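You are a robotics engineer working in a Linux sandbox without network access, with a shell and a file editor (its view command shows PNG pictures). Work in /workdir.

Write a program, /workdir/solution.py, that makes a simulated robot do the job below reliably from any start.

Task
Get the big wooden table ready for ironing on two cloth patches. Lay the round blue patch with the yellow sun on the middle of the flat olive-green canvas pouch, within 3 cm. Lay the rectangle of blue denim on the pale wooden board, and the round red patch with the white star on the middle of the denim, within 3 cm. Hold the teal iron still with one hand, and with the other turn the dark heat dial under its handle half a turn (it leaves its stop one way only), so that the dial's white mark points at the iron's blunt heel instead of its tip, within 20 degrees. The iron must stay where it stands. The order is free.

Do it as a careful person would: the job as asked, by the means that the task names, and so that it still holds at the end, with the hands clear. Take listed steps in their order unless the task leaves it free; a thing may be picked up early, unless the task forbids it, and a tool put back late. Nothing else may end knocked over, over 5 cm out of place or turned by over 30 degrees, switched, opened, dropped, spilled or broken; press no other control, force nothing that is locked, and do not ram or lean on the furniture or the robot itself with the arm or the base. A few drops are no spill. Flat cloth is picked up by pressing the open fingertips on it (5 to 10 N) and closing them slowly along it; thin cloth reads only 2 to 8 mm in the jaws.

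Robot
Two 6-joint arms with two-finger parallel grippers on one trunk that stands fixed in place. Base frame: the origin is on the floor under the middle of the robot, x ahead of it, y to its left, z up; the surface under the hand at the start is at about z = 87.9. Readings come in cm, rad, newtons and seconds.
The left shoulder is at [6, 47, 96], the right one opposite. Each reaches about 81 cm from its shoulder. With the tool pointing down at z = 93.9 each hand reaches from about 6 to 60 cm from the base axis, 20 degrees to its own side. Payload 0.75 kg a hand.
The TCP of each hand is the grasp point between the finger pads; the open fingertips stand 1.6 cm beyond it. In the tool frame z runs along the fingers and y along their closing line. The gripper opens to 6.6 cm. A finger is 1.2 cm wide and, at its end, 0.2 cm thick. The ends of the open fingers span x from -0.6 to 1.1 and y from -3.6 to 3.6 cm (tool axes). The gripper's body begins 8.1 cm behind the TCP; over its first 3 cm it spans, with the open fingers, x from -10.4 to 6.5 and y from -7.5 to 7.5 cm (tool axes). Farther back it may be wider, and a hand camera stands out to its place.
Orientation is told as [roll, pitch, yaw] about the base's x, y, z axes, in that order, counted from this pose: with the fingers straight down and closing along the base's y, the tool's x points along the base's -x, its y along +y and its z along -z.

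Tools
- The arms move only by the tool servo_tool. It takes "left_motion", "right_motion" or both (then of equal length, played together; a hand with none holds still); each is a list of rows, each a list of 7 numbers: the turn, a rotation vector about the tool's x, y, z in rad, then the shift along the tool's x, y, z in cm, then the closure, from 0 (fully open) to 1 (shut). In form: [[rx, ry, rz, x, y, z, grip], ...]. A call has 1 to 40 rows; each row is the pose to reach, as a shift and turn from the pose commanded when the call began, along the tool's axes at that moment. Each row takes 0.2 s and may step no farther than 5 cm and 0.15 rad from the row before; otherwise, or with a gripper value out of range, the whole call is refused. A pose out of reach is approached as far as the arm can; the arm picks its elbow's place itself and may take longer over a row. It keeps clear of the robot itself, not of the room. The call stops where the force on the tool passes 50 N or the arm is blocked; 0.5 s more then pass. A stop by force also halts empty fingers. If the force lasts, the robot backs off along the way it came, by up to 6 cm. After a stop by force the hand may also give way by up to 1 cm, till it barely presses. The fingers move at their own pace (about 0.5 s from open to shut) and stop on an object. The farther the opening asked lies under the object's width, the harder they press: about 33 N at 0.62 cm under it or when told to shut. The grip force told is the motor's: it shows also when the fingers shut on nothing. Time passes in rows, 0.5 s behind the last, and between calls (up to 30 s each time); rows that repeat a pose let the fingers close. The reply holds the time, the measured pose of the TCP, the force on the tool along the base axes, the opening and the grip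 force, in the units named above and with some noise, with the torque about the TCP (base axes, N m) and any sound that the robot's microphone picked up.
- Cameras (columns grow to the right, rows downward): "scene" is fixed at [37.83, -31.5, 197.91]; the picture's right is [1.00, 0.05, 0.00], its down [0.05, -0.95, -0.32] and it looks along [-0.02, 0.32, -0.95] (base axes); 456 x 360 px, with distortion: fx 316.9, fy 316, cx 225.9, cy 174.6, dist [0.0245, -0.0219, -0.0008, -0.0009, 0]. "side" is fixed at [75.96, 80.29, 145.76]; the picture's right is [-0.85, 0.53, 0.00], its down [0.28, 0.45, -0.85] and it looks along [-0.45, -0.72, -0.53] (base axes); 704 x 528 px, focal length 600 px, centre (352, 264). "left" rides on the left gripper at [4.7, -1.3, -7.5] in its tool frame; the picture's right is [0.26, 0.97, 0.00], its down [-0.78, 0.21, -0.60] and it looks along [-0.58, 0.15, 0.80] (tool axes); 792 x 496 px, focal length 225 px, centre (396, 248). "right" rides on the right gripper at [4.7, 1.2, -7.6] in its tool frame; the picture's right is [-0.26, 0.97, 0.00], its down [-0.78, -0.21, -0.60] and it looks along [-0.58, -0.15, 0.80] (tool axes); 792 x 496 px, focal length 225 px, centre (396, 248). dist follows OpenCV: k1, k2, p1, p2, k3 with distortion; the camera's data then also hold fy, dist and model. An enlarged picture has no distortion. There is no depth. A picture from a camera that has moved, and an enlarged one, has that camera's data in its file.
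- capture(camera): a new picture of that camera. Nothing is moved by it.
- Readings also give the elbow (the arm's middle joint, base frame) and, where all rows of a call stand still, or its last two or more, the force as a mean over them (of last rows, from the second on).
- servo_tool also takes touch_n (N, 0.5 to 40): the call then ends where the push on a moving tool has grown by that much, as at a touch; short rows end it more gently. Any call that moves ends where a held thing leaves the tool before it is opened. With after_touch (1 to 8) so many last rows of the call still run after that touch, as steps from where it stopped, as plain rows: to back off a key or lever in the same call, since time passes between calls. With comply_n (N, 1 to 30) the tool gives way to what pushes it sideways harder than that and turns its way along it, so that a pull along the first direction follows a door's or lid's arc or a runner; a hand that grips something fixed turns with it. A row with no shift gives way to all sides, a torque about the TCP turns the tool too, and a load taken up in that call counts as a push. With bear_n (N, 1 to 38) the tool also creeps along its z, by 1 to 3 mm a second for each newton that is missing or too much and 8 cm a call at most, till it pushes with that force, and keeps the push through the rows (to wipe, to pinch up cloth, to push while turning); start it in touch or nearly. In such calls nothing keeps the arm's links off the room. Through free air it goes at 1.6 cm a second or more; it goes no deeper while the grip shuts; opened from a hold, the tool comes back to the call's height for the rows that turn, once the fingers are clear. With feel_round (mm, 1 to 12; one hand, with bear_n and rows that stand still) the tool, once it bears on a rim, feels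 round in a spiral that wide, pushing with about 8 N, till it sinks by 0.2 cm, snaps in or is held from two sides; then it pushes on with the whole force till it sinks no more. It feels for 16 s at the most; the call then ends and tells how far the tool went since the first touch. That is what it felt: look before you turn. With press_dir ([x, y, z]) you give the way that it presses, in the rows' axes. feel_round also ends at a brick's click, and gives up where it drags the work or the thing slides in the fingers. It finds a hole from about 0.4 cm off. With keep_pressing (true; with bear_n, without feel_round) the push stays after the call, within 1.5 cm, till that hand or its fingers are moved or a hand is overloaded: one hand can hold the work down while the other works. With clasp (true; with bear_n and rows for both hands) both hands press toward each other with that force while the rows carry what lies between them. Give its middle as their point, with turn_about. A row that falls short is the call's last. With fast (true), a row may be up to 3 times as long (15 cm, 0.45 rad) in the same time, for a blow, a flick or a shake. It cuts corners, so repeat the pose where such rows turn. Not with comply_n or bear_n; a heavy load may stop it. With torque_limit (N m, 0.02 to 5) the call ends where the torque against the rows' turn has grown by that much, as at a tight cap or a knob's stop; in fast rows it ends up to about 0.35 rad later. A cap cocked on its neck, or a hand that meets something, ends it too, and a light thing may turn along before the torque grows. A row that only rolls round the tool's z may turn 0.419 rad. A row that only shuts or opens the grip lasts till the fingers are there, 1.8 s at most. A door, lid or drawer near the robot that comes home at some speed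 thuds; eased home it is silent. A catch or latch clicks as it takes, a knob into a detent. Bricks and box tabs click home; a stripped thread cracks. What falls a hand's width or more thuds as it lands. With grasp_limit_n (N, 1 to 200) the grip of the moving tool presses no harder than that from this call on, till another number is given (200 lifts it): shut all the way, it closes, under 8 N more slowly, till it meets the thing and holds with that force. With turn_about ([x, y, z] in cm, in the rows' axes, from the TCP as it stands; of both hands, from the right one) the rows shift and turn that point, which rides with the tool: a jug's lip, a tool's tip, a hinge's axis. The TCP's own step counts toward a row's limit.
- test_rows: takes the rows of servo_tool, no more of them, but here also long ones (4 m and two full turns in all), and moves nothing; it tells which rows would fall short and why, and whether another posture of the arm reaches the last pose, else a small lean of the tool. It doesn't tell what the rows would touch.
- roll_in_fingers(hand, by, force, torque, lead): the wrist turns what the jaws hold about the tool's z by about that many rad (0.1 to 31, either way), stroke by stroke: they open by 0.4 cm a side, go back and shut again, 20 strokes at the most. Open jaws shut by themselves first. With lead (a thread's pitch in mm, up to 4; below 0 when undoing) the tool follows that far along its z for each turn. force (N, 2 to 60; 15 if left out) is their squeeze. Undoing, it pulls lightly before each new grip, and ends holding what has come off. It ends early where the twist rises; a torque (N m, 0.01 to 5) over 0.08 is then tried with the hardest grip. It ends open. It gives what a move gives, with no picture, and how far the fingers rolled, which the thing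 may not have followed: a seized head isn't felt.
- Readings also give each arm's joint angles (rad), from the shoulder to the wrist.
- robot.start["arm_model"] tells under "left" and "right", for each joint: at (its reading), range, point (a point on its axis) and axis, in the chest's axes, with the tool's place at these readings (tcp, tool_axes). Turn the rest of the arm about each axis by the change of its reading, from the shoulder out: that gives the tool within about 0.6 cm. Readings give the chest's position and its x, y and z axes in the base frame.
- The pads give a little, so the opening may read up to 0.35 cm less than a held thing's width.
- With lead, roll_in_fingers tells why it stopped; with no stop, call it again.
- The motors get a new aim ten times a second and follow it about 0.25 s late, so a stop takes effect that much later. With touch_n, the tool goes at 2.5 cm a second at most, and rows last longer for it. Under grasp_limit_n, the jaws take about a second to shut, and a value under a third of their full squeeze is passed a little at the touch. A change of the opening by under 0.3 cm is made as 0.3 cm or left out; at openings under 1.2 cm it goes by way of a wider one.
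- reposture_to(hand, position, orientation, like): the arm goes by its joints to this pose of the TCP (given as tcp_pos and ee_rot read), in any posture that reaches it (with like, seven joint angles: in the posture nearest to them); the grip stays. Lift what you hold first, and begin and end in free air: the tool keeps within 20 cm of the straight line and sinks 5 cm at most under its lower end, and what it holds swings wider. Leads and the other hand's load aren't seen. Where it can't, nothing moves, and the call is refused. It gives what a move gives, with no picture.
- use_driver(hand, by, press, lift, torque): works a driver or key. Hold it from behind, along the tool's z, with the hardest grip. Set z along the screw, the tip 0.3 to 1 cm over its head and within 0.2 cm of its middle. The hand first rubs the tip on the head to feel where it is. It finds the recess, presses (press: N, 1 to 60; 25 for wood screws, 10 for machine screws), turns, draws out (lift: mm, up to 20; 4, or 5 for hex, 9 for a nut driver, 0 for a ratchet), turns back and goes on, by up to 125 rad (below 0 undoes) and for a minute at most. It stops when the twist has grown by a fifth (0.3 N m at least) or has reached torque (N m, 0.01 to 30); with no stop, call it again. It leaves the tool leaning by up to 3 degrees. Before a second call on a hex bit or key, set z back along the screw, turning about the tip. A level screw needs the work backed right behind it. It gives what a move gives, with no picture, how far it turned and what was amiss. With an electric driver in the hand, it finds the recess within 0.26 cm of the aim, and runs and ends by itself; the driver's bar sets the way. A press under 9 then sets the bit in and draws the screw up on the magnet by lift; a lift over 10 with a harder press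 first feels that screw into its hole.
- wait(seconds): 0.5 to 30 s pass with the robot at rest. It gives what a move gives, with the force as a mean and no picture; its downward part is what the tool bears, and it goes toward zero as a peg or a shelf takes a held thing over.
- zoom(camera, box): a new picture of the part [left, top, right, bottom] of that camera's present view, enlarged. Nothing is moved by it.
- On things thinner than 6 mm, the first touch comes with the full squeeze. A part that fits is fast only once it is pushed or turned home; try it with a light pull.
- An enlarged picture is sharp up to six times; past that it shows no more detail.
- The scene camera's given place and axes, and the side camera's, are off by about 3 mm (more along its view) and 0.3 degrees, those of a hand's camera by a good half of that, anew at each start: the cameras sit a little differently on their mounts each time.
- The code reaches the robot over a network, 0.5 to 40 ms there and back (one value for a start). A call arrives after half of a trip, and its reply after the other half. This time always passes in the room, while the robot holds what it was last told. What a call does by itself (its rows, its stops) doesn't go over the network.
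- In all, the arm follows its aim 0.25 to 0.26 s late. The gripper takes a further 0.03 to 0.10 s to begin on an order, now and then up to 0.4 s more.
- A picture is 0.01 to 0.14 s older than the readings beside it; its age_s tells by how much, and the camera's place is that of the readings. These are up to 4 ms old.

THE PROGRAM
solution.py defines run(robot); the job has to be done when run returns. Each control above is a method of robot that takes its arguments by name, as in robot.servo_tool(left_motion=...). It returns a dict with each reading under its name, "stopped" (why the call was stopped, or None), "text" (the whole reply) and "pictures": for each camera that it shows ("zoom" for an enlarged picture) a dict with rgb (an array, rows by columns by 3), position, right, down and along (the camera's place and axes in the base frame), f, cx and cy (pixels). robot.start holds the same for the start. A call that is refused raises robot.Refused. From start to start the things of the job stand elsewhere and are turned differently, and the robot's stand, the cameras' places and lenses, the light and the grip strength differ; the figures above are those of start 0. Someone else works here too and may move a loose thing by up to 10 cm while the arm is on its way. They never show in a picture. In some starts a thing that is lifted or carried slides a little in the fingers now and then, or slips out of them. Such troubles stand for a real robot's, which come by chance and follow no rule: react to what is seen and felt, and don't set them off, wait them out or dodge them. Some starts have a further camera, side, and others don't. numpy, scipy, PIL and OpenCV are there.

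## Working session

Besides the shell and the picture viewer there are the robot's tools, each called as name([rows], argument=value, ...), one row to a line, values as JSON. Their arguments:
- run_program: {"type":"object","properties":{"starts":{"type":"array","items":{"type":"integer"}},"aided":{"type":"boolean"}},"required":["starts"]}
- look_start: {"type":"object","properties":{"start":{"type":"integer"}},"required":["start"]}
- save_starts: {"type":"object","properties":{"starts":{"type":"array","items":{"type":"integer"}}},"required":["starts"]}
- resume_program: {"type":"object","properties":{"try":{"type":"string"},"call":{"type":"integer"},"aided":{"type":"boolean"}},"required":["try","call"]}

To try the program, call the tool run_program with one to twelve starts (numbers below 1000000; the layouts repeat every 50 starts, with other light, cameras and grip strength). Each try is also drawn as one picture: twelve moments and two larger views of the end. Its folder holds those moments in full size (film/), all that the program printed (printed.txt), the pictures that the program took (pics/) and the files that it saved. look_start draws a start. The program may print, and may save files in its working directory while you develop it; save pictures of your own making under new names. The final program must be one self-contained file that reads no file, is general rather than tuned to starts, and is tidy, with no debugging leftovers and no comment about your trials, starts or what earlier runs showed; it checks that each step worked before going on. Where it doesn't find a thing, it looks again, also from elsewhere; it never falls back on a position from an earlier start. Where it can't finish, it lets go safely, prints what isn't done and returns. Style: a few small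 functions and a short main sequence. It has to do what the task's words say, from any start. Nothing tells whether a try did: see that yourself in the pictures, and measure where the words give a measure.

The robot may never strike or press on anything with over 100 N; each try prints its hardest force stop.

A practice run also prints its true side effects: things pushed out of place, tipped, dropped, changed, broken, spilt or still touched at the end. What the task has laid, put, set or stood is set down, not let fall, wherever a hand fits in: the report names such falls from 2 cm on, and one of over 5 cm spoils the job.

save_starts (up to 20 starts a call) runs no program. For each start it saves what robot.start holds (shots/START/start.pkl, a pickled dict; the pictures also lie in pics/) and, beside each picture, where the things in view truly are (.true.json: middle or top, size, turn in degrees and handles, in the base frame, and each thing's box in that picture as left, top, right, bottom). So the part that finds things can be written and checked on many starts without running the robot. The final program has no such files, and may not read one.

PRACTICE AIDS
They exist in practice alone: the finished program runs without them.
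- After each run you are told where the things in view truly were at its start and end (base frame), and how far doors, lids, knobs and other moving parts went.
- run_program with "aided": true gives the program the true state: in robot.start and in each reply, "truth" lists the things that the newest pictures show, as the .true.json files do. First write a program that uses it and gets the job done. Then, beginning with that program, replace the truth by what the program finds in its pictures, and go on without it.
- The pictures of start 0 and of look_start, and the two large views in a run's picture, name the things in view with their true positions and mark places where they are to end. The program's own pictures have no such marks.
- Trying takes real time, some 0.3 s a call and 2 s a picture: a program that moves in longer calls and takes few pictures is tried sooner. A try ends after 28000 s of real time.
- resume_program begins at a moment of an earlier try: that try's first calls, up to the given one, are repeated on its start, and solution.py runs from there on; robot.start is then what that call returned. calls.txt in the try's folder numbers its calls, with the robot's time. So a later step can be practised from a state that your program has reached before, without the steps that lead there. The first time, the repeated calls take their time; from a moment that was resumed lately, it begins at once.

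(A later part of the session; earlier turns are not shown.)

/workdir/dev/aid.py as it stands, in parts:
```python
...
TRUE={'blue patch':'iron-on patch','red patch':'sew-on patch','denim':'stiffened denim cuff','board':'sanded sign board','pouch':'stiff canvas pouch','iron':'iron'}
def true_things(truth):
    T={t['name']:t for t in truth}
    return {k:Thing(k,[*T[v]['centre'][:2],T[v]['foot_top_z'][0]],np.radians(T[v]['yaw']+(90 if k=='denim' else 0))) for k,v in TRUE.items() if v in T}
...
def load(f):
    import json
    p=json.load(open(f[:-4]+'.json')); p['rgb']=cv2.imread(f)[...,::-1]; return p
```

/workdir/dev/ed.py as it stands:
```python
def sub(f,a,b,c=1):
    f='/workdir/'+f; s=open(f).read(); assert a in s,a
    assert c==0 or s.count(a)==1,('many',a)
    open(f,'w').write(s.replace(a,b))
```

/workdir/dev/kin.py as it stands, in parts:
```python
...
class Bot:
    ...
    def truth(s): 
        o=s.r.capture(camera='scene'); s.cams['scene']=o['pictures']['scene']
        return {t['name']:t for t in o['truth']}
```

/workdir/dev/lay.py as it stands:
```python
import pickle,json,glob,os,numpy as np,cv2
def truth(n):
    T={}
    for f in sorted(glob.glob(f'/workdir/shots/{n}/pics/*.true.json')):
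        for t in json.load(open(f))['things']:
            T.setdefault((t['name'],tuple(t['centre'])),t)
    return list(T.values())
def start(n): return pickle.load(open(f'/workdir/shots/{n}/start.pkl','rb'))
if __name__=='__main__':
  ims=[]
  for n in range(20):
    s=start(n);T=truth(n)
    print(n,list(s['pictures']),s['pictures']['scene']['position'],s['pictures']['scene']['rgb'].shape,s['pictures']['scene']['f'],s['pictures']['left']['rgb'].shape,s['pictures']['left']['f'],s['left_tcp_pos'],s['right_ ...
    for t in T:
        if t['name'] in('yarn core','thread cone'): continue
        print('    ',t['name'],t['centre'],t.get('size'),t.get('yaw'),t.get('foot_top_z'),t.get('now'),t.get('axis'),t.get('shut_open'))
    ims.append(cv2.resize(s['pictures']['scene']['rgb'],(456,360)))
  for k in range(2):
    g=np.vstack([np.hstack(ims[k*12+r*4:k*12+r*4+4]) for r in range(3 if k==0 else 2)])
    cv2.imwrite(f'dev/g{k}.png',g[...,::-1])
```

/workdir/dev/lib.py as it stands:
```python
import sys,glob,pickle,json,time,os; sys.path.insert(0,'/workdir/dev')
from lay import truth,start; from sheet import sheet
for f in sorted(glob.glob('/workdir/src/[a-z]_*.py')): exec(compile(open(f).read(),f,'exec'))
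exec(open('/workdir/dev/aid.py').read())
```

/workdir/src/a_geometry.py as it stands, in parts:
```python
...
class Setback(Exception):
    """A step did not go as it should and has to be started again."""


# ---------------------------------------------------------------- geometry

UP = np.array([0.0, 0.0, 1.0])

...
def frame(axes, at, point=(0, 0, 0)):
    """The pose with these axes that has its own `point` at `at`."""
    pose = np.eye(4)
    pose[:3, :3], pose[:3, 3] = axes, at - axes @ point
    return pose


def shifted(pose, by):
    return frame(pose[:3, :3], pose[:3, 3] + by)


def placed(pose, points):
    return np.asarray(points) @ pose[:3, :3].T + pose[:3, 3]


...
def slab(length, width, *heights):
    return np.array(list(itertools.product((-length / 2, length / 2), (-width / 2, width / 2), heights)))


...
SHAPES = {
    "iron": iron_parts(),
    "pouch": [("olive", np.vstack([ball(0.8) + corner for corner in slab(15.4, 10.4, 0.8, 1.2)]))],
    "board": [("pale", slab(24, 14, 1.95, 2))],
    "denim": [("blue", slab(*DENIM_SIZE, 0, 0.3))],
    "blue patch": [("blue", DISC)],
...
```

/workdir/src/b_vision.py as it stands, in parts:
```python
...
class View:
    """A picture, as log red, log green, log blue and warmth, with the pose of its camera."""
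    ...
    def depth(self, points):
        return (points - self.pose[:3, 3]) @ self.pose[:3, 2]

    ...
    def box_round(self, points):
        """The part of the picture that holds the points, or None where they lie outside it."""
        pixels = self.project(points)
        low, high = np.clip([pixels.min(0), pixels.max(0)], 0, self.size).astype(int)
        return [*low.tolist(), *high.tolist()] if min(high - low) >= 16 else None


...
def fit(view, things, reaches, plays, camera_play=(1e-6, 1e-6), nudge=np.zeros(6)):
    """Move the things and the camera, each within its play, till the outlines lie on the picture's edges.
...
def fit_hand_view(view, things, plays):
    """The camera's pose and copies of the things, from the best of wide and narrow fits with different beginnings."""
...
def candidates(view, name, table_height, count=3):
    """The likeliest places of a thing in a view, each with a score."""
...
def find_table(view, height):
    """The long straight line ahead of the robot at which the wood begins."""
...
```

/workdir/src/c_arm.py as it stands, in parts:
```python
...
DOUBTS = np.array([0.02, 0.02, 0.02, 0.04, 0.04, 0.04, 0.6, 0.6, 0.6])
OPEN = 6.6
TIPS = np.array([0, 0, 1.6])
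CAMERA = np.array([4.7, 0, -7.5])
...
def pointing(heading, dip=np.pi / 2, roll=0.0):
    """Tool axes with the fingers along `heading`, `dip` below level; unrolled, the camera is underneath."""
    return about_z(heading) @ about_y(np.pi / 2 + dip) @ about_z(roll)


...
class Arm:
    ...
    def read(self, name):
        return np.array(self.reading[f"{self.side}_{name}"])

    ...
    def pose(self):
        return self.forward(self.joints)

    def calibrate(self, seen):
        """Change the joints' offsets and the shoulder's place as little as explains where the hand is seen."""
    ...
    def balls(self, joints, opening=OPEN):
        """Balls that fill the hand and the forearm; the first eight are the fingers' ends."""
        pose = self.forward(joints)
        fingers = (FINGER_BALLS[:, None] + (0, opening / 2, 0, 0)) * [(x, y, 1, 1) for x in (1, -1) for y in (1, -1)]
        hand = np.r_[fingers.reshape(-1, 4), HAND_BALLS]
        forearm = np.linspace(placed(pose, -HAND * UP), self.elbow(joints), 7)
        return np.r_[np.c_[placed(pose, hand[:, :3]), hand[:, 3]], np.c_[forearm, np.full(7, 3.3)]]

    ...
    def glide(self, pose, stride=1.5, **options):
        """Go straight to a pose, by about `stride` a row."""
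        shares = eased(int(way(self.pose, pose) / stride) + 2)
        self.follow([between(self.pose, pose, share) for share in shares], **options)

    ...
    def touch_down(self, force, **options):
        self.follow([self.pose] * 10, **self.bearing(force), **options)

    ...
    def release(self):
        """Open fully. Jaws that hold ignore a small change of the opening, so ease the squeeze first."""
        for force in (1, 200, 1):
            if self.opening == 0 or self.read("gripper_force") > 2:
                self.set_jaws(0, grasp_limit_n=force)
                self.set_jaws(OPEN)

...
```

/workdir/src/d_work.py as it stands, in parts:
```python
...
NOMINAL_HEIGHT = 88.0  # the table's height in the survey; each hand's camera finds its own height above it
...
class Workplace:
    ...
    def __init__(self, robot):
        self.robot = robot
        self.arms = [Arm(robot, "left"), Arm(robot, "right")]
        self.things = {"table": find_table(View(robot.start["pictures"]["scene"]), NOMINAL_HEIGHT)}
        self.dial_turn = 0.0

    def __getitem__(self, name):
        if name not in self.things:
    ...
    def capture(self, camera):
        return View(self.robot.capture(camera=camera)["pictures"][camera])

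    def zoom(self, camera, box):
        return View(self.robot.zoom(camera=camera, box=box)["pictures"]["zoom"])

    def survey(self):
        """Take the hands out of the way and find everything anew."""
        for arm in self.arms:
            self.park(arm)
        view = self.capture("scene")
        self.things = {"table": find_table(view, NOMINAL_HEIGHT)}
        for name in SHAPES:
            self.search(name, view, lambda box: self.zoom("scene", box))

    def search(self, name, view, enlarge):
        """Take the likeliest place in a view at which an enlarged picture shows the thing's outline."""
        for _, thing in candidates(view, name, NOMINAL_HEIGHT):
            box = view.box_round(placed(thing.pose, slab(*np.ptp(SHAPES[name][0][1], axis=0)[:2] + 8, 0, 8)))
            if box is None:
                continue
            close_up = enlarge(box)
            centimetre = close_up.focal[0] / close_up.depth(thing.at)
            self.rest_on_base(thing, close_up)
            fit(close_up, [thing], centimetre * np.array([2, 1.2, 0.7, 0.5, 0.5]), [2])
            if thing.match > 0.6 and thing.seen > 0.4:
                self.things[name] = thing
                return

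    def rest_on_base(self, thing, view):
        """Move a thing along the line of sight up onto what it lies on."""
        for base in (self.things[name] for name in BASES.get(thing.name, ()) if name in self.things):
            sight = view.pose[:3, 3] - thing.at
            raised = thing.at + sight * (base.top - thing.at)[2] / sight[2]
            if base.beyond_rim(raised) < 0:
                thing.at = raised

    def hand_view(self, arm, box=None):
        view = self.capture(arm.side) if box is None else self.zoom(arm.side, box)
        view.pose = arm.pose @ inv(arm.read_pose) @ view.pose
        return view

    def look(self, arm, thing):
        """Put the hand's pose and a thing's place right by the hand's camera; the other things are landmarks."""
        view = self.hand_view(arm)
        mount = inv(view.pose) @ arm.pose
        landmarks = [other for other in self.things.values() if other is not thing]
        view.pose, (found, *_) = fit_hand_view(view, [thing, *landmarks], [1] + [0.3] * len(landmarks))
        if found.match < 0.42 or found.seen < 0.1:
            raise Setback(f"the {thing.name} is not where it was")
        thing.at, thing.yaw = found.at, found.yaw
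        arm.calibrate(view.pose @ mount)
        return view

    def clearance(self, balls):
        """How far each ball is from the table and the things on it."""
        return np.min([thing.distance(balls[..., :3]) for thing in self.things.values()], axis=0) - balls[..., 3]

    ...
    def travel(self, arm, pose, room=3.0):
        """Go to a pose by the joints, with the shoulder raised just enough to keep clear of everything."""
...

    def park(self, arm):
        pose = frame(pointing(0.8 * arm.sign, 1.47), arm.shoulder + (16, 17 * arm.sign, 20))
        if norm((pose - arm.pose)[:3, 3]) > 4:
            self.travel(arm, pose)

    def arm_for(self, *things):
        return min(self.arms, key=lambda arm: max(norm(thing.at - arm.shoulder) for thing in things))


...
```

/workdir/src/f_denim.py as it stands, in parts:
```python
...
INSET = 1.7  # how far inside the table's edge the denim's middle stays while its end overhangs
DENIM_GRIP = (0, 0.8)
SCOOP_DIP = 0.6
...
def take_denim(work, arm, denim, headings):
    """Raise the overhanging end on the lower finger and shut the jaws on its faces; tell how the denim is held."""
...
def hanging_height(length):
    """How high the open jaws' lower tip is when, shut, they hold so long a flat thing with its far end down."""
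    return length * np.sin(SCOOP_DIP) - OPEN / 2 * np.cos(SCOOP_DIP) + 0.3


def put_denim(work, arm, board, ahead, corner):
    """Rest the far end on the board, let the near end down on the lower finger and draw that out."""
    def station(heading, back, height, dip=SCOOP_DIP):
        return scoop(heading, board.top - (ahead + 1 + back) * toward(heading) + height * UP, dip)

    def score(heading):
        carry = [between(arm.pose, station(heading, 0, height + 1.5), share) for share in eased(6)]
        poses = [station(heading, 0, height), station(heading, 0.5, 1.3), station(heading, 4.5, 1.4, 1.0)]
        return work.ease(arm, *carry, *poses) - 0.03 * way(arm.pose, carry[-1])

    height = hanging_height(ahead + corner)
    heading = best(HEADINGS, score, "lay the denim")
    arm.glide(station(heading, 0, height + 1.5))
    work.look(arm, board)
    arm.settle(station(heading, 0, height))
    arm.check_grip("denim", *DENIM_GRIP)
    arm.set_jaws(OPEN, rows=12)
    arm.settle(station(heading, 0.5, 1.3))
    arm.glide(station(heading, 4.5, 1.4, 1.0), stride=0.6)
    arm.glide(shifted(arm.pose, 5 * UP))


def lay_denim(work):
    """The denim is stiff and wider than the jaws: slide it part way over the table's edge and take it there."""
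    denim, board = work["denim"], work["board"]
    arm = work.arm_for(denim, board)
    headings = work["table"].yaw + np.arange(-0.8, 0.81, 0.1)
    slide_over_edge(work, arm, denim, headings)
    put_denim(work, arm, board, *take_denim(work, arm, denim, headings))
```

```bash
cd /workdir && cat dev/mk dev/aid.py dev/dbg.py dev/m1.py dev/m4.py dev/lg dev/t11.py; ls dev runs | head -120
```

```text
#!/bin/bash
cd /workdir; if [ -z "$1" ]; then cat src/*.py > solution.py; else cat src/*.py dev/aid.py dev/dbg.py dev/$1.py > solution.py; fi; python3 -m py_compile solution.py && wc -l solution.py
np.set_printoptions(precision=2,suppress=True,linewidth=200)
TRUE={'blue patch':'iron-on patch','red patch':'sew-on patch','denim':'stiffened denim cuff','board':'sanded sign board','pouch':'stiff canvas pouch','iron':'iron'}
def true_things(truth):
    T={t['name']:t for t in truth}
    return {k:Thing(k,[*T[v]['centre'][:2],T[v]['foot_top_z'][0]],np.radians(T[v]['yaw']+(90 if k=='denim' else 0))) for k,v in TRUE.items() if v in T}
def draw(view,things,z=1):
    im=cv2.resize(np.clip(np.exp(view.channels[...,:3])-25,0,255).astype(np.uint8)[...,::-1],None,fx=z,fy=z)
    for t in things:
        for u in view.project(t.outline(view)[0]):
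            if abs(u).max()<5000: cv2.circle(im,tuple(int(round((v+.5)*z-.5)) for v in u),1,(255,0,255),-1)
    return im
def load(f):
    import json
    p=json.load(open(f[:-4]+'.json')); p['rgb']=cv2.imread(f)[...,::-1]; return p

# ======== debugging wrapper (development only)
import functools, sys, os
LOG=open('log.txt','w'); TR={}; NP=[0]; CALL=[0]
def log(*a): print(*a,file=LOG,flush=True)
def tstr(k):
    t=TR.get(TRUE.get(k,k))
    return '-' if not t else f"{t['centre']} yaw {t.get('yaw')} tilt {t.get('tilt')} {t.get('now','')}"
class Spy:
    def __init__(s,r): s.r=r; s.start=r.start; s.Refused=r.Refused; s.n=0
    def __getattr__(s,name):
        def call(**kw):
            s.n+=1; CALL[0]=s.n; o=getattr(s.r,name)(**kw); TR.update({t['name']:t for t in o.get('truth') or []})
            if name=='servo_tool':
                f=sys._getframe(1); st=[]
                while f and f.f_code.co_name not in('run','main'): st.append(f.f_code.co_name); f=f.f_back
                for h in('left','right'):
                    if h+'_motion' in kw: log(s.n,o['time_s'],h[0],'<'.join(st[1:4]),len(kw[h+'_motion']),np.round(kw[h+'_motion'][-1][3:],1),o[h+'_tcp_pos'],'F',o[h+'_contact_force'],'gap',o[h+'_finger_gap'],o[h+'_gripper_force'],o['stopped'] or '',*[f'{k}={v}' for k,v in o.items() if not k.startswith(('left','right','chest','time','text','stopped','truth','pictures'))])
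                for h in('left','right'):
                    if h+'_motion' in kw and set(st)&PEEK: peek(s,np.array(o[h+'_tcp_pos']),name=f'peek{s.n:03d}')
            return o
        return call
_fit=fit
def fit(view,things,reaches,plays,camera_play=(1e-6,1e-6),*a):
    r=_fit(view,things,reaches,plays,camera_play,*a)
    if camera_play[0]<1e-3:
        NP[0]+=1; t=things[0]; log('  fit',NP[0],f'| {t.name} m{t.match:.2f} s{t.seen:.2f} at {t.at} {np.degrees(t.yaw):.0f} true {tstr(t.name)}')
        if t.match<.75: cv2.imwrite(f'fit{NP[0]:03d}.jpg',draw(view,things))
    return r
_fhv=fit_hand_view
def fit_hand_view(view,things,plays):
    p,T=_fhv(view,things,plays); NP[0]+=1; t=T[0]
    log('  look',NP[0],(p-view.pose)[:3,3].round(1),np.degrees(turn_of(p@inv(view.pose))).round(1),f'{t.name} m{t.match:.2f} s{t.seen:.2f} at {t.at[:2].round(1)} {np.degrees(t.yaw):.0f} d{norm(t.at-things[0].at):.1f} true {tstr(t.name)}',*[f'|{u.name[:3]} {u.match:.1f} {u.seen:.1f}' for u in T[1:] if u.seen>.1])
    v=copy.copy(view); v.pose=p; cv2.imwrite(f'fit{NP[0]:03d}.jpg',draw(v,T))
    import pickle; pickle.dump((CALL[0],view.pose,[(u.name,u.at,u.yaw) for u in things],plays,p,TR),open(f'look{NP[0]:03d}.pkl','wb'))
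    return p,T
PEEK=set(); WATCH=[]
def peek(robot,at,r=9,cam='side',name='peek'):
    if cam not in robot.start['pictures']: cam='scene'
    box=View(robot.start['pictures'][cam]).box_round(at+slab(1.4*r,1.4*r,-r/3,r/2))
    if box:
        cv2.imwrite(name+'.jpg',robot.zoom(camera=cam,box=box)['pictures']['zoom']['rgb'][...,::-1])
        log('     true',*[tstr(k) for k in WATCH])
_play=Arm.play
def play(self,path,openings=None,**o):
    _play(self,path,openings,**o)
    if len(path)>1 and abs(path[0]-path[-1]).max()>1e-6: log('        err',(self.pose-self.forward(path[-1]))[:3,3].round(1),((self.joints-path[-1])*1000).astype(int))
Arm.play=play
def run(robot):
    PEEK.update(['take_denim','put_denim']); WATCH.append('denim')
    robot=Spy(robot); work=Workplace(robot)
    for k in range(2):
        try:
            work.survey()
            if norm((work['denim'].at-work['board'].at)[:2])<4: break
            lay_denim(work)
        except Setback as e:
            print(e); log('SETBACK',e)
            for a in work.arms: a.release()
_mt=mark_turn
def mark_turn(view,iron,expected):
    t=_mt(view,iron,expected); NP[0]+=1; log('   MARK',NP[0],None if t is None else round(np.degrees(t)),'exp',round(np.degrees(expected)),'true',TR.get('iron heat dial',{}).get('now'))
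    cv2.imwrite(f'mark{NP[0]:03d}.jpg',draw(view,[iron])); return t
def run(robot):
    WATCH.extend(['iron','iron heat dial'])
    robot=Spy(robot); work=Workplace(robot)
    try:
        work.survey(); turn_dial(work)
    except Setback as e:
        print(e); log('SETBACK',e)
#!/bin/bash
# lg RUN [from to]: log without scene fits and parking
grep -v -e "fit [0-9]* |" -e "park" /workdir/runs/$1/log.txt | sed -e 's/<[a-z_]*<[a-z_]* / /' -e 's/  */ /g' -e 's/, /,/g' -e 's/ tilt 0//' | sed -e ":a;N;\$!ba;s/\\n err/ err/g" -e "s/ F \\[[^]]*\\]//g" | cut -c1-${W:-170} | sed -n "${2:-1},${3:-999}p"
from lib import *
from multiprocessing import Pool
def getlook(f):
    n,pose,T,plays,res,TR=pickle.load(open(f,'rb')); d=os.path.dirname(f)
    v=View(load(glob.glob(f'{d}/pics/{n:03d}_*.png')[0])); v.pose=pose
    return v,[(Table if k=='table' else Thing)(k,a,y) for k,a,y in T],plays,res
def one(f):
    v,T,plays,res=getlook(f); t0=time.time(); p,U=fit_hand_view(v,T,plays); dt=time.time()-t0; rel=inv(U[0].pose)@p; out=[]; g=np.random.default_rng(len(f)+int(f[-7:-4]))
    for k in range(3):
        v.pose=frame(Rotation.from_rotvec(g.normal(size=3)*.03).as_matrix()@p[:3,:3],p[:3,3]+g.normal(size=3)*.9); q,W=fit_hand_view(v,T,plays)
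        out.append((norm(placed(inv(q),W[0].top)-placed(inv(p),U[0].top)),W[0].match))
    return f[5:],U[0].match,dt,out
if __name__=='__main__':
    F=sorted(sum([glob.glob(f'runs/{r}/look*.pkl') for r in sys.argv[2:]],[])); F=[f for i,f in enumerate(F) if i%int(sys.argv[1])==0 or f.endswith('011.pkl')]
    O=Pool(2).map(one,F); E=np.array([o[3] for o in O]).reshape(-1,2)
    print(len(F),'time',np.mean([o[2] for o in O]),'match',np.percentile([o[1] for o in O],[0,10,50]),'bad',(E[:,0]>.4).mean(),E[E[:,0]>.4].round(2).tolist())
dev:
aid.py
bundle.py
bundle2.py
col.py
dbg.py
e0.py
e1.py
e2.py
e3.py
e4.py
e5.py
ed.py
find.py
g0.png
g1.png
gt.pkl
iron.pkl
kin.py
lay.py
lg
lib.py
m1.py
m2.py
m3.py
m4.py
m5.py
mk
prof.py
sheet.py
t1.py
t10.py
t11.py
t2.py
t3.py
t4.py
t5.py
t6.py
t7.py
t8.py
t9.py
tpose.py
v.png
vis.py

runs:
003_start0
003_start1
004_start0
005_start0
006_start14
006_start16
006_start19
006_start3
006_start6
006_start9
007_start0
008_start2
009_start1
010_start1
011_start1
012_start1
012_start7
013_start16
013_start3
014_start2
015_start2
016_start2
016_start5
017_start0
017_start14
017_start3
018_start0
019_start0
019_start2
020_start13
020_start17
020_start2
020_start21
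020_start5
020_start9
021_start16
021_start27
021_start3
022_start10
022_start16
023_start10
023_start16
023_start19
024_start16
024_start2
024_start55
025_start16
025_start19
025_start3
```

```bash
cd /workdir && ls runs/025_start16 runs/025_start16/pics | head -90; head -40 runs/025_start16/calls.txt; cat dev/lib.py dev/ed.py dev/sheet.py
```

```text
runs/025_start16:
calls.txt
film
film.png
fit009.jpg
fit010.jpg
fit011.jpg
log.txt
look009.pkl
look010.pkl
look011.pkl
pics
printed.txt
solution.py

runs/025_start16/pics:
000_left.json
000_left.png
000_right.json
000_right.png
000_scene.json
000_scene.png
000_side.json
000_side.png
005_scene.json
005_scene.png
006_zoom.json
006_zoom.png
007_zoom.json
007_zoom.png
008_zoom.json
008_zoom.png
009_zoom.json
009_zoom.png
010_zoom.json
010_zoom.png
011_zoom.json
011_zoom.png
016_left.json
016_left.png
019_left.json
019_left.png
028_right.json
028_right.png
1 4.4 s servo_tool
2 13.1 s servo_tool
3 17.4 s servo_tool
4 17.5 s capture
5 18.7 s zoom
6 19.4 s zoom
7 20.2 s zoom
8 20.7 s zoom
9 20.8 s zoom
10 20.9 s zoom
11 49.8 s servo_tool
12 57.7 s servo_tool
13 57.8 s capture
14 59.6 s servo_tool
15 60.5 s servo_tool
16 60.6 s capture
17 62.7 s servo_tool
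18 64.4 s servo_tool
19 65.4 s servo_tool
20 74.3 s servo_tool
21 79.6 s servo_tool
22 79.7 s capture
import sys,glob,pickle,json,time,os; sys.path.insert(0,'/workdir/dev')
from lay import truth,start; from sheet import sheet
for f in sorted(glob.glob('/workdir/src/[a-z]_*.py')): exec(compile(open(f).read(),f,'exec'))
exec(open('/workdir/dev/aid.py').read())
def sub(f,a,b,c=1):
    f='/workdir/'+f; s=open(f).read(); assert a in s,a
    assert c==0 or s.count(a)==1,('many',a)
    open(f,'w').write(s.replace(a,b))
import cv2,glob,sys,numpy as np,os
def sheet(files,cols=4,w=480,out='/workdir/dev/v.png'):
    ims=[]
    for f in files:
        im=cv2.imread(f) if isinstance(f,str) else f
        h=int(w*0.7); s=min(w/im.shape[1],h/im.shape[0]); r=cv2.resize(im,None,fx=s,fy=s,interpolation=cv2.INTER_AREA)
        c=np.zeros((h,w,3),np.uint8); c[:r.shape[0],:r.shape[1]]=r[:h,:w]
        if isinstance(f,str): cv2.putText(c,f.split('/')[-3][-8:]+'/'+os.path.basename(f)[:-4] if f.count('/')>1 else f,(3,14),0,0.45,(255,0,255),1)
        ims.append(c)
    while len(ims)%cols: ims.append(ims[0]*0)
    cv2.imwrite(out,np.vstack([np.hstack(ims[i:i+cols]) for i in range(0,len(ims),cols)]))
if __name__=='__main__':
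    sheet(sys.argv[3:],int(sys.argv[1]),int(sys.argv[2]))
```

View /workdir/start0/pics/000_side.png

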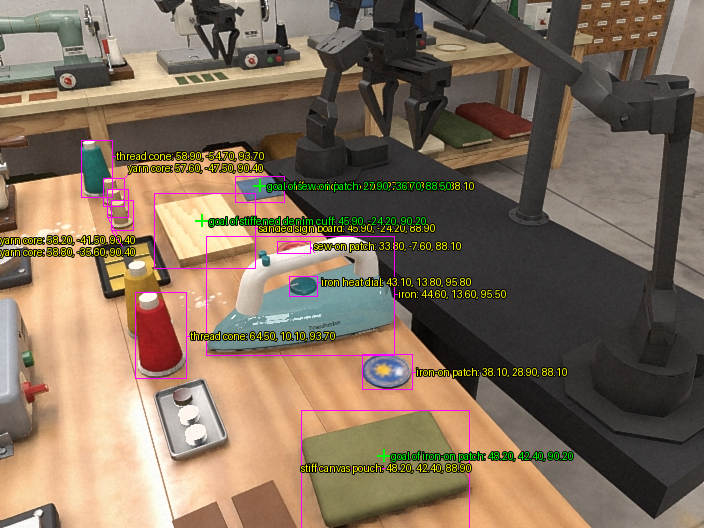

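```bash
cd /workdir && python3 - <<'E'
import sys; sys.path.insert(0,'dev')
from ed import sub
sub('dev/t11.py',"v=View(load(glob.glob(f'{d}/pics/{n:03d}_*.png')[0]))","v=View(load([p for p in sorted(glob.glob(f'{d}/pics/*.png')) if p.endswith(('left.png','right.png')) and '/000_' not in p][sorted(glob.glob(d+'/look*.pkl')).index(f)]))")
E
ls runs/02[45]*/look*.pkl | wc -l; time python3 dev/t11.py 3 '025*' '024*'; cat dev/t9.py dev/lay.py
```

```text
53
21 time 0.991890998113723 match [0.52 0.52 0.58] bad 0.06349206349206349 [[0.86, 0.35], [1.05, 0.29], [1.24, 0.32], [1.55, 0.47]]
from lib import *
from multiprocessing import Pool
def mkwork(n):
    class R: pass
    R.start=start(n%30); w=Workplace(R); T=true_things(truth(n%30)); dz=88-T['iron'].at[2]
    for t in T.values(): t.at[2]+=dz
    if n>=30:
        g=np.random.default_rng(n); T['iron'].yaw=g.uniform(-np.pi,np.pi); T['iron'].at[:2]+=g.normal(size=2)*1.5
    w.things.update(T); return w
def one(n):
    w=mkwork(n); t=time.time(); I=w['iron']; s=f'{n} {I.at[:2].round()} {np.degrees(I.yaw):.0f}'
    try: h,hold,tu,(dip,*sw)=plan_dial(w)
    except Setback as e: return 0,s+f' NONE {[len(list(f(w,a))) for f in (sweeps,holds) for a in w.arms]}'
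    ps=[at_dial(I,a,dip) for a in np.linspace(*sw,5)]; sb=np.vstack([tu.balls(tu.inverse(p),5.3) for p in ps]); hb=h.balls(h.inverse(hold),4.6); rel=inv(I.pose)@hold
    return np.degrees(sw[1]-sw[0]),s+f" turn {tu.side[0]} {dip} {np.degrees(sw).round()} lw {min(tu.leeway(p) for p in ps):.2f} | hold {rel[[0,2],3].round(1)} hd {np.degrees(heading_of(rel[:3,2])):.0f} dip {-np.arcsin(rel[2,2]):.1f} xz {rel[2,0]:.1f} lw {h.leeway(hold):.2f} apart {gaps(hb,sb).min():.1f} t{time.time()-t:.0f}"
if __name__=='__main__':
    O=Pool(2).map(one,range(*map(int,sys.argv[1:3]))); print(np.unique(np.round([o[0] for o in O]),return_counts=True)); print(*[o[1] for o in O if o[0]<float(sys.argv[3])],sep='\n')
import pickle,json,glob,os,numpy as np,cv2
def truth(n):
    T={}
    for f in sorted(glob.glob(f'/workdir/shots/{n}/pics/*.true.json')):
        for t in json.load(open(f))['things']:
            T.setdefault((t['name'],tuple(t['centre'])),t)
    return list(T.values())
def start(n): return pickle.load(open(f'/workdir/shots/{n}/start.pkl','rb'))
if __name__=='__main__':
  ims=[]
  for n in range(20):
    s=start(n);T=truth(n)
    print(n,list(s['pictures']),s['pictures']['scene']['position'],s['pictures']['scene']['rgb'].shape,s['pictures']['scene']['f'],s['pictures']['left']['rgb'].shape,s['pictures']['left']['f'],s['left_tcp_pos'],s['right_tcp_pos'],s['chest position'])
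    for t in T:
        if t['name'] in('yarn core','thread cone'): continue
        print('    ',t['name'],t['centre'],t.get('size'),t.get('yaw'),t.get('foot_top_z'),t.get('now'),t.get('axis'),t.get('shut_open'))
    ims.append(cv2.resize(s['pictures']['scene']['rgb'],(456,360)))
  for k in range(2):
    g=np.vstack([np.hstack(ims[k*12+r*4:k*12+r*4+4]) for r in range(3 if k==0 else 2)])
    cv2.imwrite(f'dev/g{k}.png',g[...,::-1])
real	0m44.662s
user	1m22.324s
sys	0m0.256s
```

```bash
cd /workdir && python3 - <<'E'
import sys; sys.path.insert(0,'dev')
from lib import *
print(sorted(os.listdir('shots'),key=int))
for n in range(30):
    T=truth(n); t=true_things(T); d=[x for x in T if x['name']=='iron heat dial'][0]
    cl=[x for x in T if x['name'] not in TRUE.values() and x['name']!='iron heat dial']
    print(n,d.get('axis'),d.get('shut_open'),d.get('now'),*[f"{k[:3]} {v.at[0]:.0f},{v.at[1]:.0f}" for k,v in t.items()],round(np.degrees(t['iron'].yaw)),'| clutter minx',min([x['centre'][0] for x in cl],default=0))
E
```

```text
['0', '1', '2', '3', '4', '5', '6', '7', '8', '9', '10', '11', '12', '13', '14', '15', '16', '17', '18', '19', '20', '21', '22', '23', '24', '25', '26', '27', '28', '29']
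0 [0.0, 0.0, -1.0] [0.0, 270.0] 0.0 blu 38,29 red 34,-8 den 28,-37 boa 46,-24 pou 48,42 iro 45,14 172 | clutter minx 57.6
1 [0.0, 0.0, -1.0] [0.0, 270.0] 0.0 blu 38,37 red 35,-9 den 33,-42 boa 51,-31 pou 55,40 iro 48,6 -15 | clutter minx 66.5
2 [0.0, 0.0, -1.0] [0.0, 270.0] 0.0 blu 42,32 red 36,-7 den 41,-28 boa 54,-23 pou 55,37 iro 43,17 177 | clutter minx 0
3 [0.0, 0.0, -1.0] [0.0, 270.0] 0.0 blu 46,28 red 45,-19 den 42,-33 boa 57,-32 pou 59,35 iro 54,3 -145 | clutter minx 0
4 [0.0, 0.0, -1.0] [0.0, 270.0] 0.0 blu 32,26 red 35,-5 den 31,-36 boa 46,-25 pou 46,30 iro 35,9 172 | clutter minx 60.5
5 [0.0, 0.0, -1.0] [0.0, 270.0] 0.0 blu 33,46 red 40,-11 den 43,-34 boa 57,-18 pou 46,36 iro 44,15 13 | clutter minx 0
6 [0.0, 0.0, -1.0] [0.0, 270.0] 0.0 blu 32,44 red 38,-7 den 40,-23 boa 54,-16 pou 44,55 iro 45,14 -110 | clutter minx 0
7 [0.0, 0.0, -1.0] [0.0, 270.0] 0.0 blu 38,34 red 38,-10 den 34,-29 boa 51,-22 pou 55,36 iro 45,14 -15 | clutter minx 63.4
8 [0.0, 0.0, -1.0] [0.0, 270.0] 0.0 blu 37,40 red 41,-18 den 40,-31 boa 55,-15 pou 49,40 iro 42,9 8 | clutter minx 0
9 [0.0, 0.0, -1.0] [0.0, 270.0] 0.0 blu 37,36 red 32,-6 den 40,-38 boa 56,-25 pou 53,33 iro 47,7 75 | clutter minx 0
10 [0.0, 0.0, -1.0] [0.0, 270.0] 0.0 blu 41,34 red 38,-15 den 34,-28 boa 50,-27 pou 57,34 iro 41,4 82 | clutter minx 61.9
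11 [0.0, 0.0, -1.0] [0.0, 270.0] 0.0 blu 39,50 red 36,-7 den 37,-21 boa 53,-15 pou 53,40 iro 46,7 -9 | clutter minx 68.3
12 [0.0, 0.0, -1.0] [0.0, 270.0] 0.0 blu 36,36 red 40,-21 den 38,-34 boa 54,-23 pou 50,37 iro 48,10 113 | clutter minx 0
13 [0.0, 0.0, -1.0] [0.0, 270.0] 0.0 blu 38,35 red 33,-23 den 37,-45 boa 49,-27 pou 55,43 iro 55,5 -103 | clutter minx 0
14 [0.0, 0.0, -1.0] [0.0, 270.0] 0.0 blu 35,35 red 29,-11 den 27,-27 boa 45,-18 pou 39,50 iro 38,12 -62 | clutter minx 56.9
15 [0.0, 0.0, -1.0] [0.0, 270.0] 0.0 blu 48,21 red 42,-16 den 42,-32 boa 58,-37 pou 62,32 iro 54,2 159 | clutter minx 0
16 [0.0, 0.0, -1.0] [0.0, 270.0] 0.0 blu 36,37 red 44,-15 den 39,-26 boa 58,-24 pou 59,37 iro 44,-1 -165 | clutter minx 0
17 [0.0, 0.0, -1.0] [0.0, 270.0] 0.0 blu 44,45 red 33,-13 den 33,-25 boa 49,-24 pou 54,34 iro 50,6 -107 | clutter minx 61.2
18 [0.0, 0.0, -1.0] [0.0, 270.0] 0.0 blu 33,42 red 34,-8 den 34,-28 boa 50,-14 pou 46,57 iro 40,19 -162 | clutter minx 63.2
19 [0.0, 0.0, -1.0] [0.0, 270.0] 0.0 blu 39,48 red 34,-12 den 37,-27 boa 51,-22 pou 47,35 iro 44,6 -40 | clutter minx 64.9
20 [0.0, 0.0, -1.0] [0.0, 270.0] 0.0 blu 33,44 red 36,-16 den 34,-28 boa 48,-19 pou 46,38 iro 42,13 14 | clutter minx 60.5
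21 [0.0, 0.0, -1.0] [0.0, 270.0] 0.0 blu 33,32 red 36,-20 den 39,-37 boa 54,-23 pou 46,39 iro 44,13 -157 | clutter minx 0
22 [0.0, 0.0, -1.0] [0.0, 270.0] 0.0 blu 34,39 red 36,-10 den 37,-22 boa 53,-19 pou 50,42 iro 43,20 1 | clutter minx 0
23 [0.0, 0.0, -1.0] [0.0, 270.0] 0.0 blu 38,32 red 36,-16 den 39,-37 boa 53,-28 pou 47,44 iro 41,9 79 | clutter minx 0
24 [0.0, 0.0, -1.0] [0.0, 270.0] 0.0 blu 38,26 red 44,-15 den 40,-39 boa 61,-26 pou 57,36 iro 59,5 90 | clutter minx 0
25 [0.0, 0.0, -1.0] [0.0, 270.0] 0.0 blu 36,32 red 33,-16 den 38,-38 boa 53,-26 pou 48,39 iro 44,5 20 | clutter minx 0
26 [0.0, 0.0, -1.0] [0.0, 270.0] 0.0 blu 32,42 red 34,-9 den 30,-20 boa 45,-18 pou 47,39 iro 39,9 147 | clutter minx 59.5
27 [0.0, 0.0, -1.0] [0.0, 270.0] 0.0 blu 30,29 red 50,-20 den 40,-40 boa 55,-40 pou 45,38 iro 43,4 33 | clutter minx 54.4
28 [0.0, 0.0, -1.0] [0.0, 270.0] 0.0 blu 43,31 red 34,-13 den 32,-31 boa 48,-28 pou 56,34 iro 44,13 0 | clutter minx 60.7
29 [0.0, 0.0, -1.0] [0.0, 270.0] 0.0 blu 35,39 red 49,-5 den 37,-27 boa 58,-24 pou 54,36 iro 46,13 19 | clutter minx 0
```

```bash
cd /workdir && python3 - <<'E'
import sys; sys.path.insert(0,'dev')
from ed import sub
sub('src/a_geometry.py','''has to be started again."""
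''','''has to be started again."""


class Moved(Setback):
    """A thing is not where it was last seen."""
''')
f='src/d_work.py'
sub(f,'''        self.dial_turn = 0.0

''','''        self.dial_turn, self.mark_seen = 0.0, False

''')
s=open(f).read()
a=s.index('    def survey(self):'); b=s.index('    def rest_on_base')
s=s[:a]+'''    def survey(self):
        """Take the hands out of the way and find everything anew, if need be with the hands' cameras."""
        for arm in self.arms:
            self.park(arm)
        missing = self.search_scene()
        for arm in self.arms:
            if missing:
                missing = self.search_by_hand(arm, missing)

    def search_scene(self):
        view = self.capture("scene")
        self.things["table"] = find_table(view, NOMINAL_HEIGHT)
        return [name for name in SHAPES if not self.search(name, view, lambda box: self.zoom("scene", box))]

    def search_by_hand(self, arm, names):
        self.travel(arm, frame(pointing(0, 1.7), placed(self["table"].pose, (3, 22 * arm.sign, 24))))
        view = self.look(arm)
        missing = [name for name in names if not self.search(name, view, lambda box: self.hand_view(arm, box))]
        self.park(arm)
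        return missing

    def search(self, name, view, enlarge):
        """Note the likeliest place in a view at which an enlarged picture shows the thing's outline, if any."""
        for _, thing in candidates(view, name, NOMINAL_HEIGHT):
            box = view.box_round(placed(thing.pose, slab(*np.ptp(SHAPES[name][0][1], axis=0)[:2] + 8, 0, 8)))
            if box is None:
                continue
            close_up = enlarge(box)
            centimetre = close_up.focal[0] / close_up.depth(thing.at)
            self.rest_on_base(thing, close_up)
            fit(close_up, [thing], centimetre * np.array([2, 1.2, 0.7, 0.5, 0.5]), [2])
            if thing.match > 0.6 and thing.seen > 0.4:
                self.things[name] = thing
                return True
        return False

'''+s[b:]
a=s.index('    def look(self'); b=s.index('    def clearance')
s=s[:a]+'''    def look(self, arm, *targets):
        """Put the hand's pose and the targets' places right by the hand's camera; other things are landmarks."""
        view = self.hand_view(arm)
        mount = inv(view.pose) @ arm.pose
        things = [*targets, *(thing for thing in self.things.values() if thing not in targets)]
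        for _ in range(2):
            view.pose, found = fit_hand_view(view, things, [1 if thing in targets else 0.3 for thing in things])
            if all(thing.match > 0.42 and thing.seen > 0.1 for thing in found[:len(targets)]):
                break
        else:
            raise Moved(f"the {things[0].name} is not where it was")
        for target, thing in zip(targets, found):
            target.at, target.yaw = thing.at, thing.yaw
        arm.calibrate(view.pose @ mount)
        return view

'''+s[b:]
s=s.replace('''    def park(self, arm):''','''    def deliver(self, arm, put):
        """Put down what a hand has just lifted. Where its place has been moved, come back and find that again."""
        start = arm.pose
        for _ in range(3):
            try:
                return put()
            except Moved:
                arm.glide(shifted(arm.pose, UP))
                arm.glide(start)
                self.search_scene()
        raise Setback("the place for what the hand holds is not to be found")

    def withdraw(self, arm):
        """Set down what a hand holds, open it and draw it back along its fingers."""
        if arm.opening == 0 and arm.read("finger_gap") > THINNEST:
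            arm.touch_down(2)
        arm.release()
        if self.clearance(arm.balls(arm.joints)).min() < 4:
            arm.glide(shifted(arm.pose, -7 * arm.pose[:3, 2]), stride=0.8)

    def park(self, arm):''')
open(f,'w').write(s)
sub('src/c_arm.py','OPEN = 6.6\n','OPEN, THINNEST = 6.6, 0.08  # what the jaws read when open, and at the least when they hold something\n')
sub('src/f_denim.py','DENIM_GRIP = (0, 0.8)','DENIM_GRIP = (THINNEST, 0.8)')
sub('src/f_denim.py','def put_denim(work, arm, board, ahead, corner):','def put_denim(work, arm, ahead, corner):')
sub('src/f_denim.py','    height = hanging_height(ahead + corner)\n    heading','    board, height = work["board"], hanging_height(ahead + corner)\n    heading')
sub('src/f_denim.py','''    denim, board = work["denim"], work["board"]
    arm = work.arm_for(denim, board)
''','''    denim = work["denim"]
    arm = work.arm_for(denim, work["board"])
''')
sub('src/f_denim.py','''    put_denim(work, arm, board, *take_denim(work, arm, denim, headings))
''','''    hold = take_denim(work, arm, denim, headings)
    work.deliver(arm, lambda: put_denim(work, arm, *hold))
''')
E
grep -h "gap 0\.[0-9]* " runs/0[12]*/log.txt | sed -e 's/.*gap //' | awk '{print $1}' | sort | uniq -c | head -20
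```

```text
      3 0.17
      4 0.18
      1 0.19
      7 0.2
```

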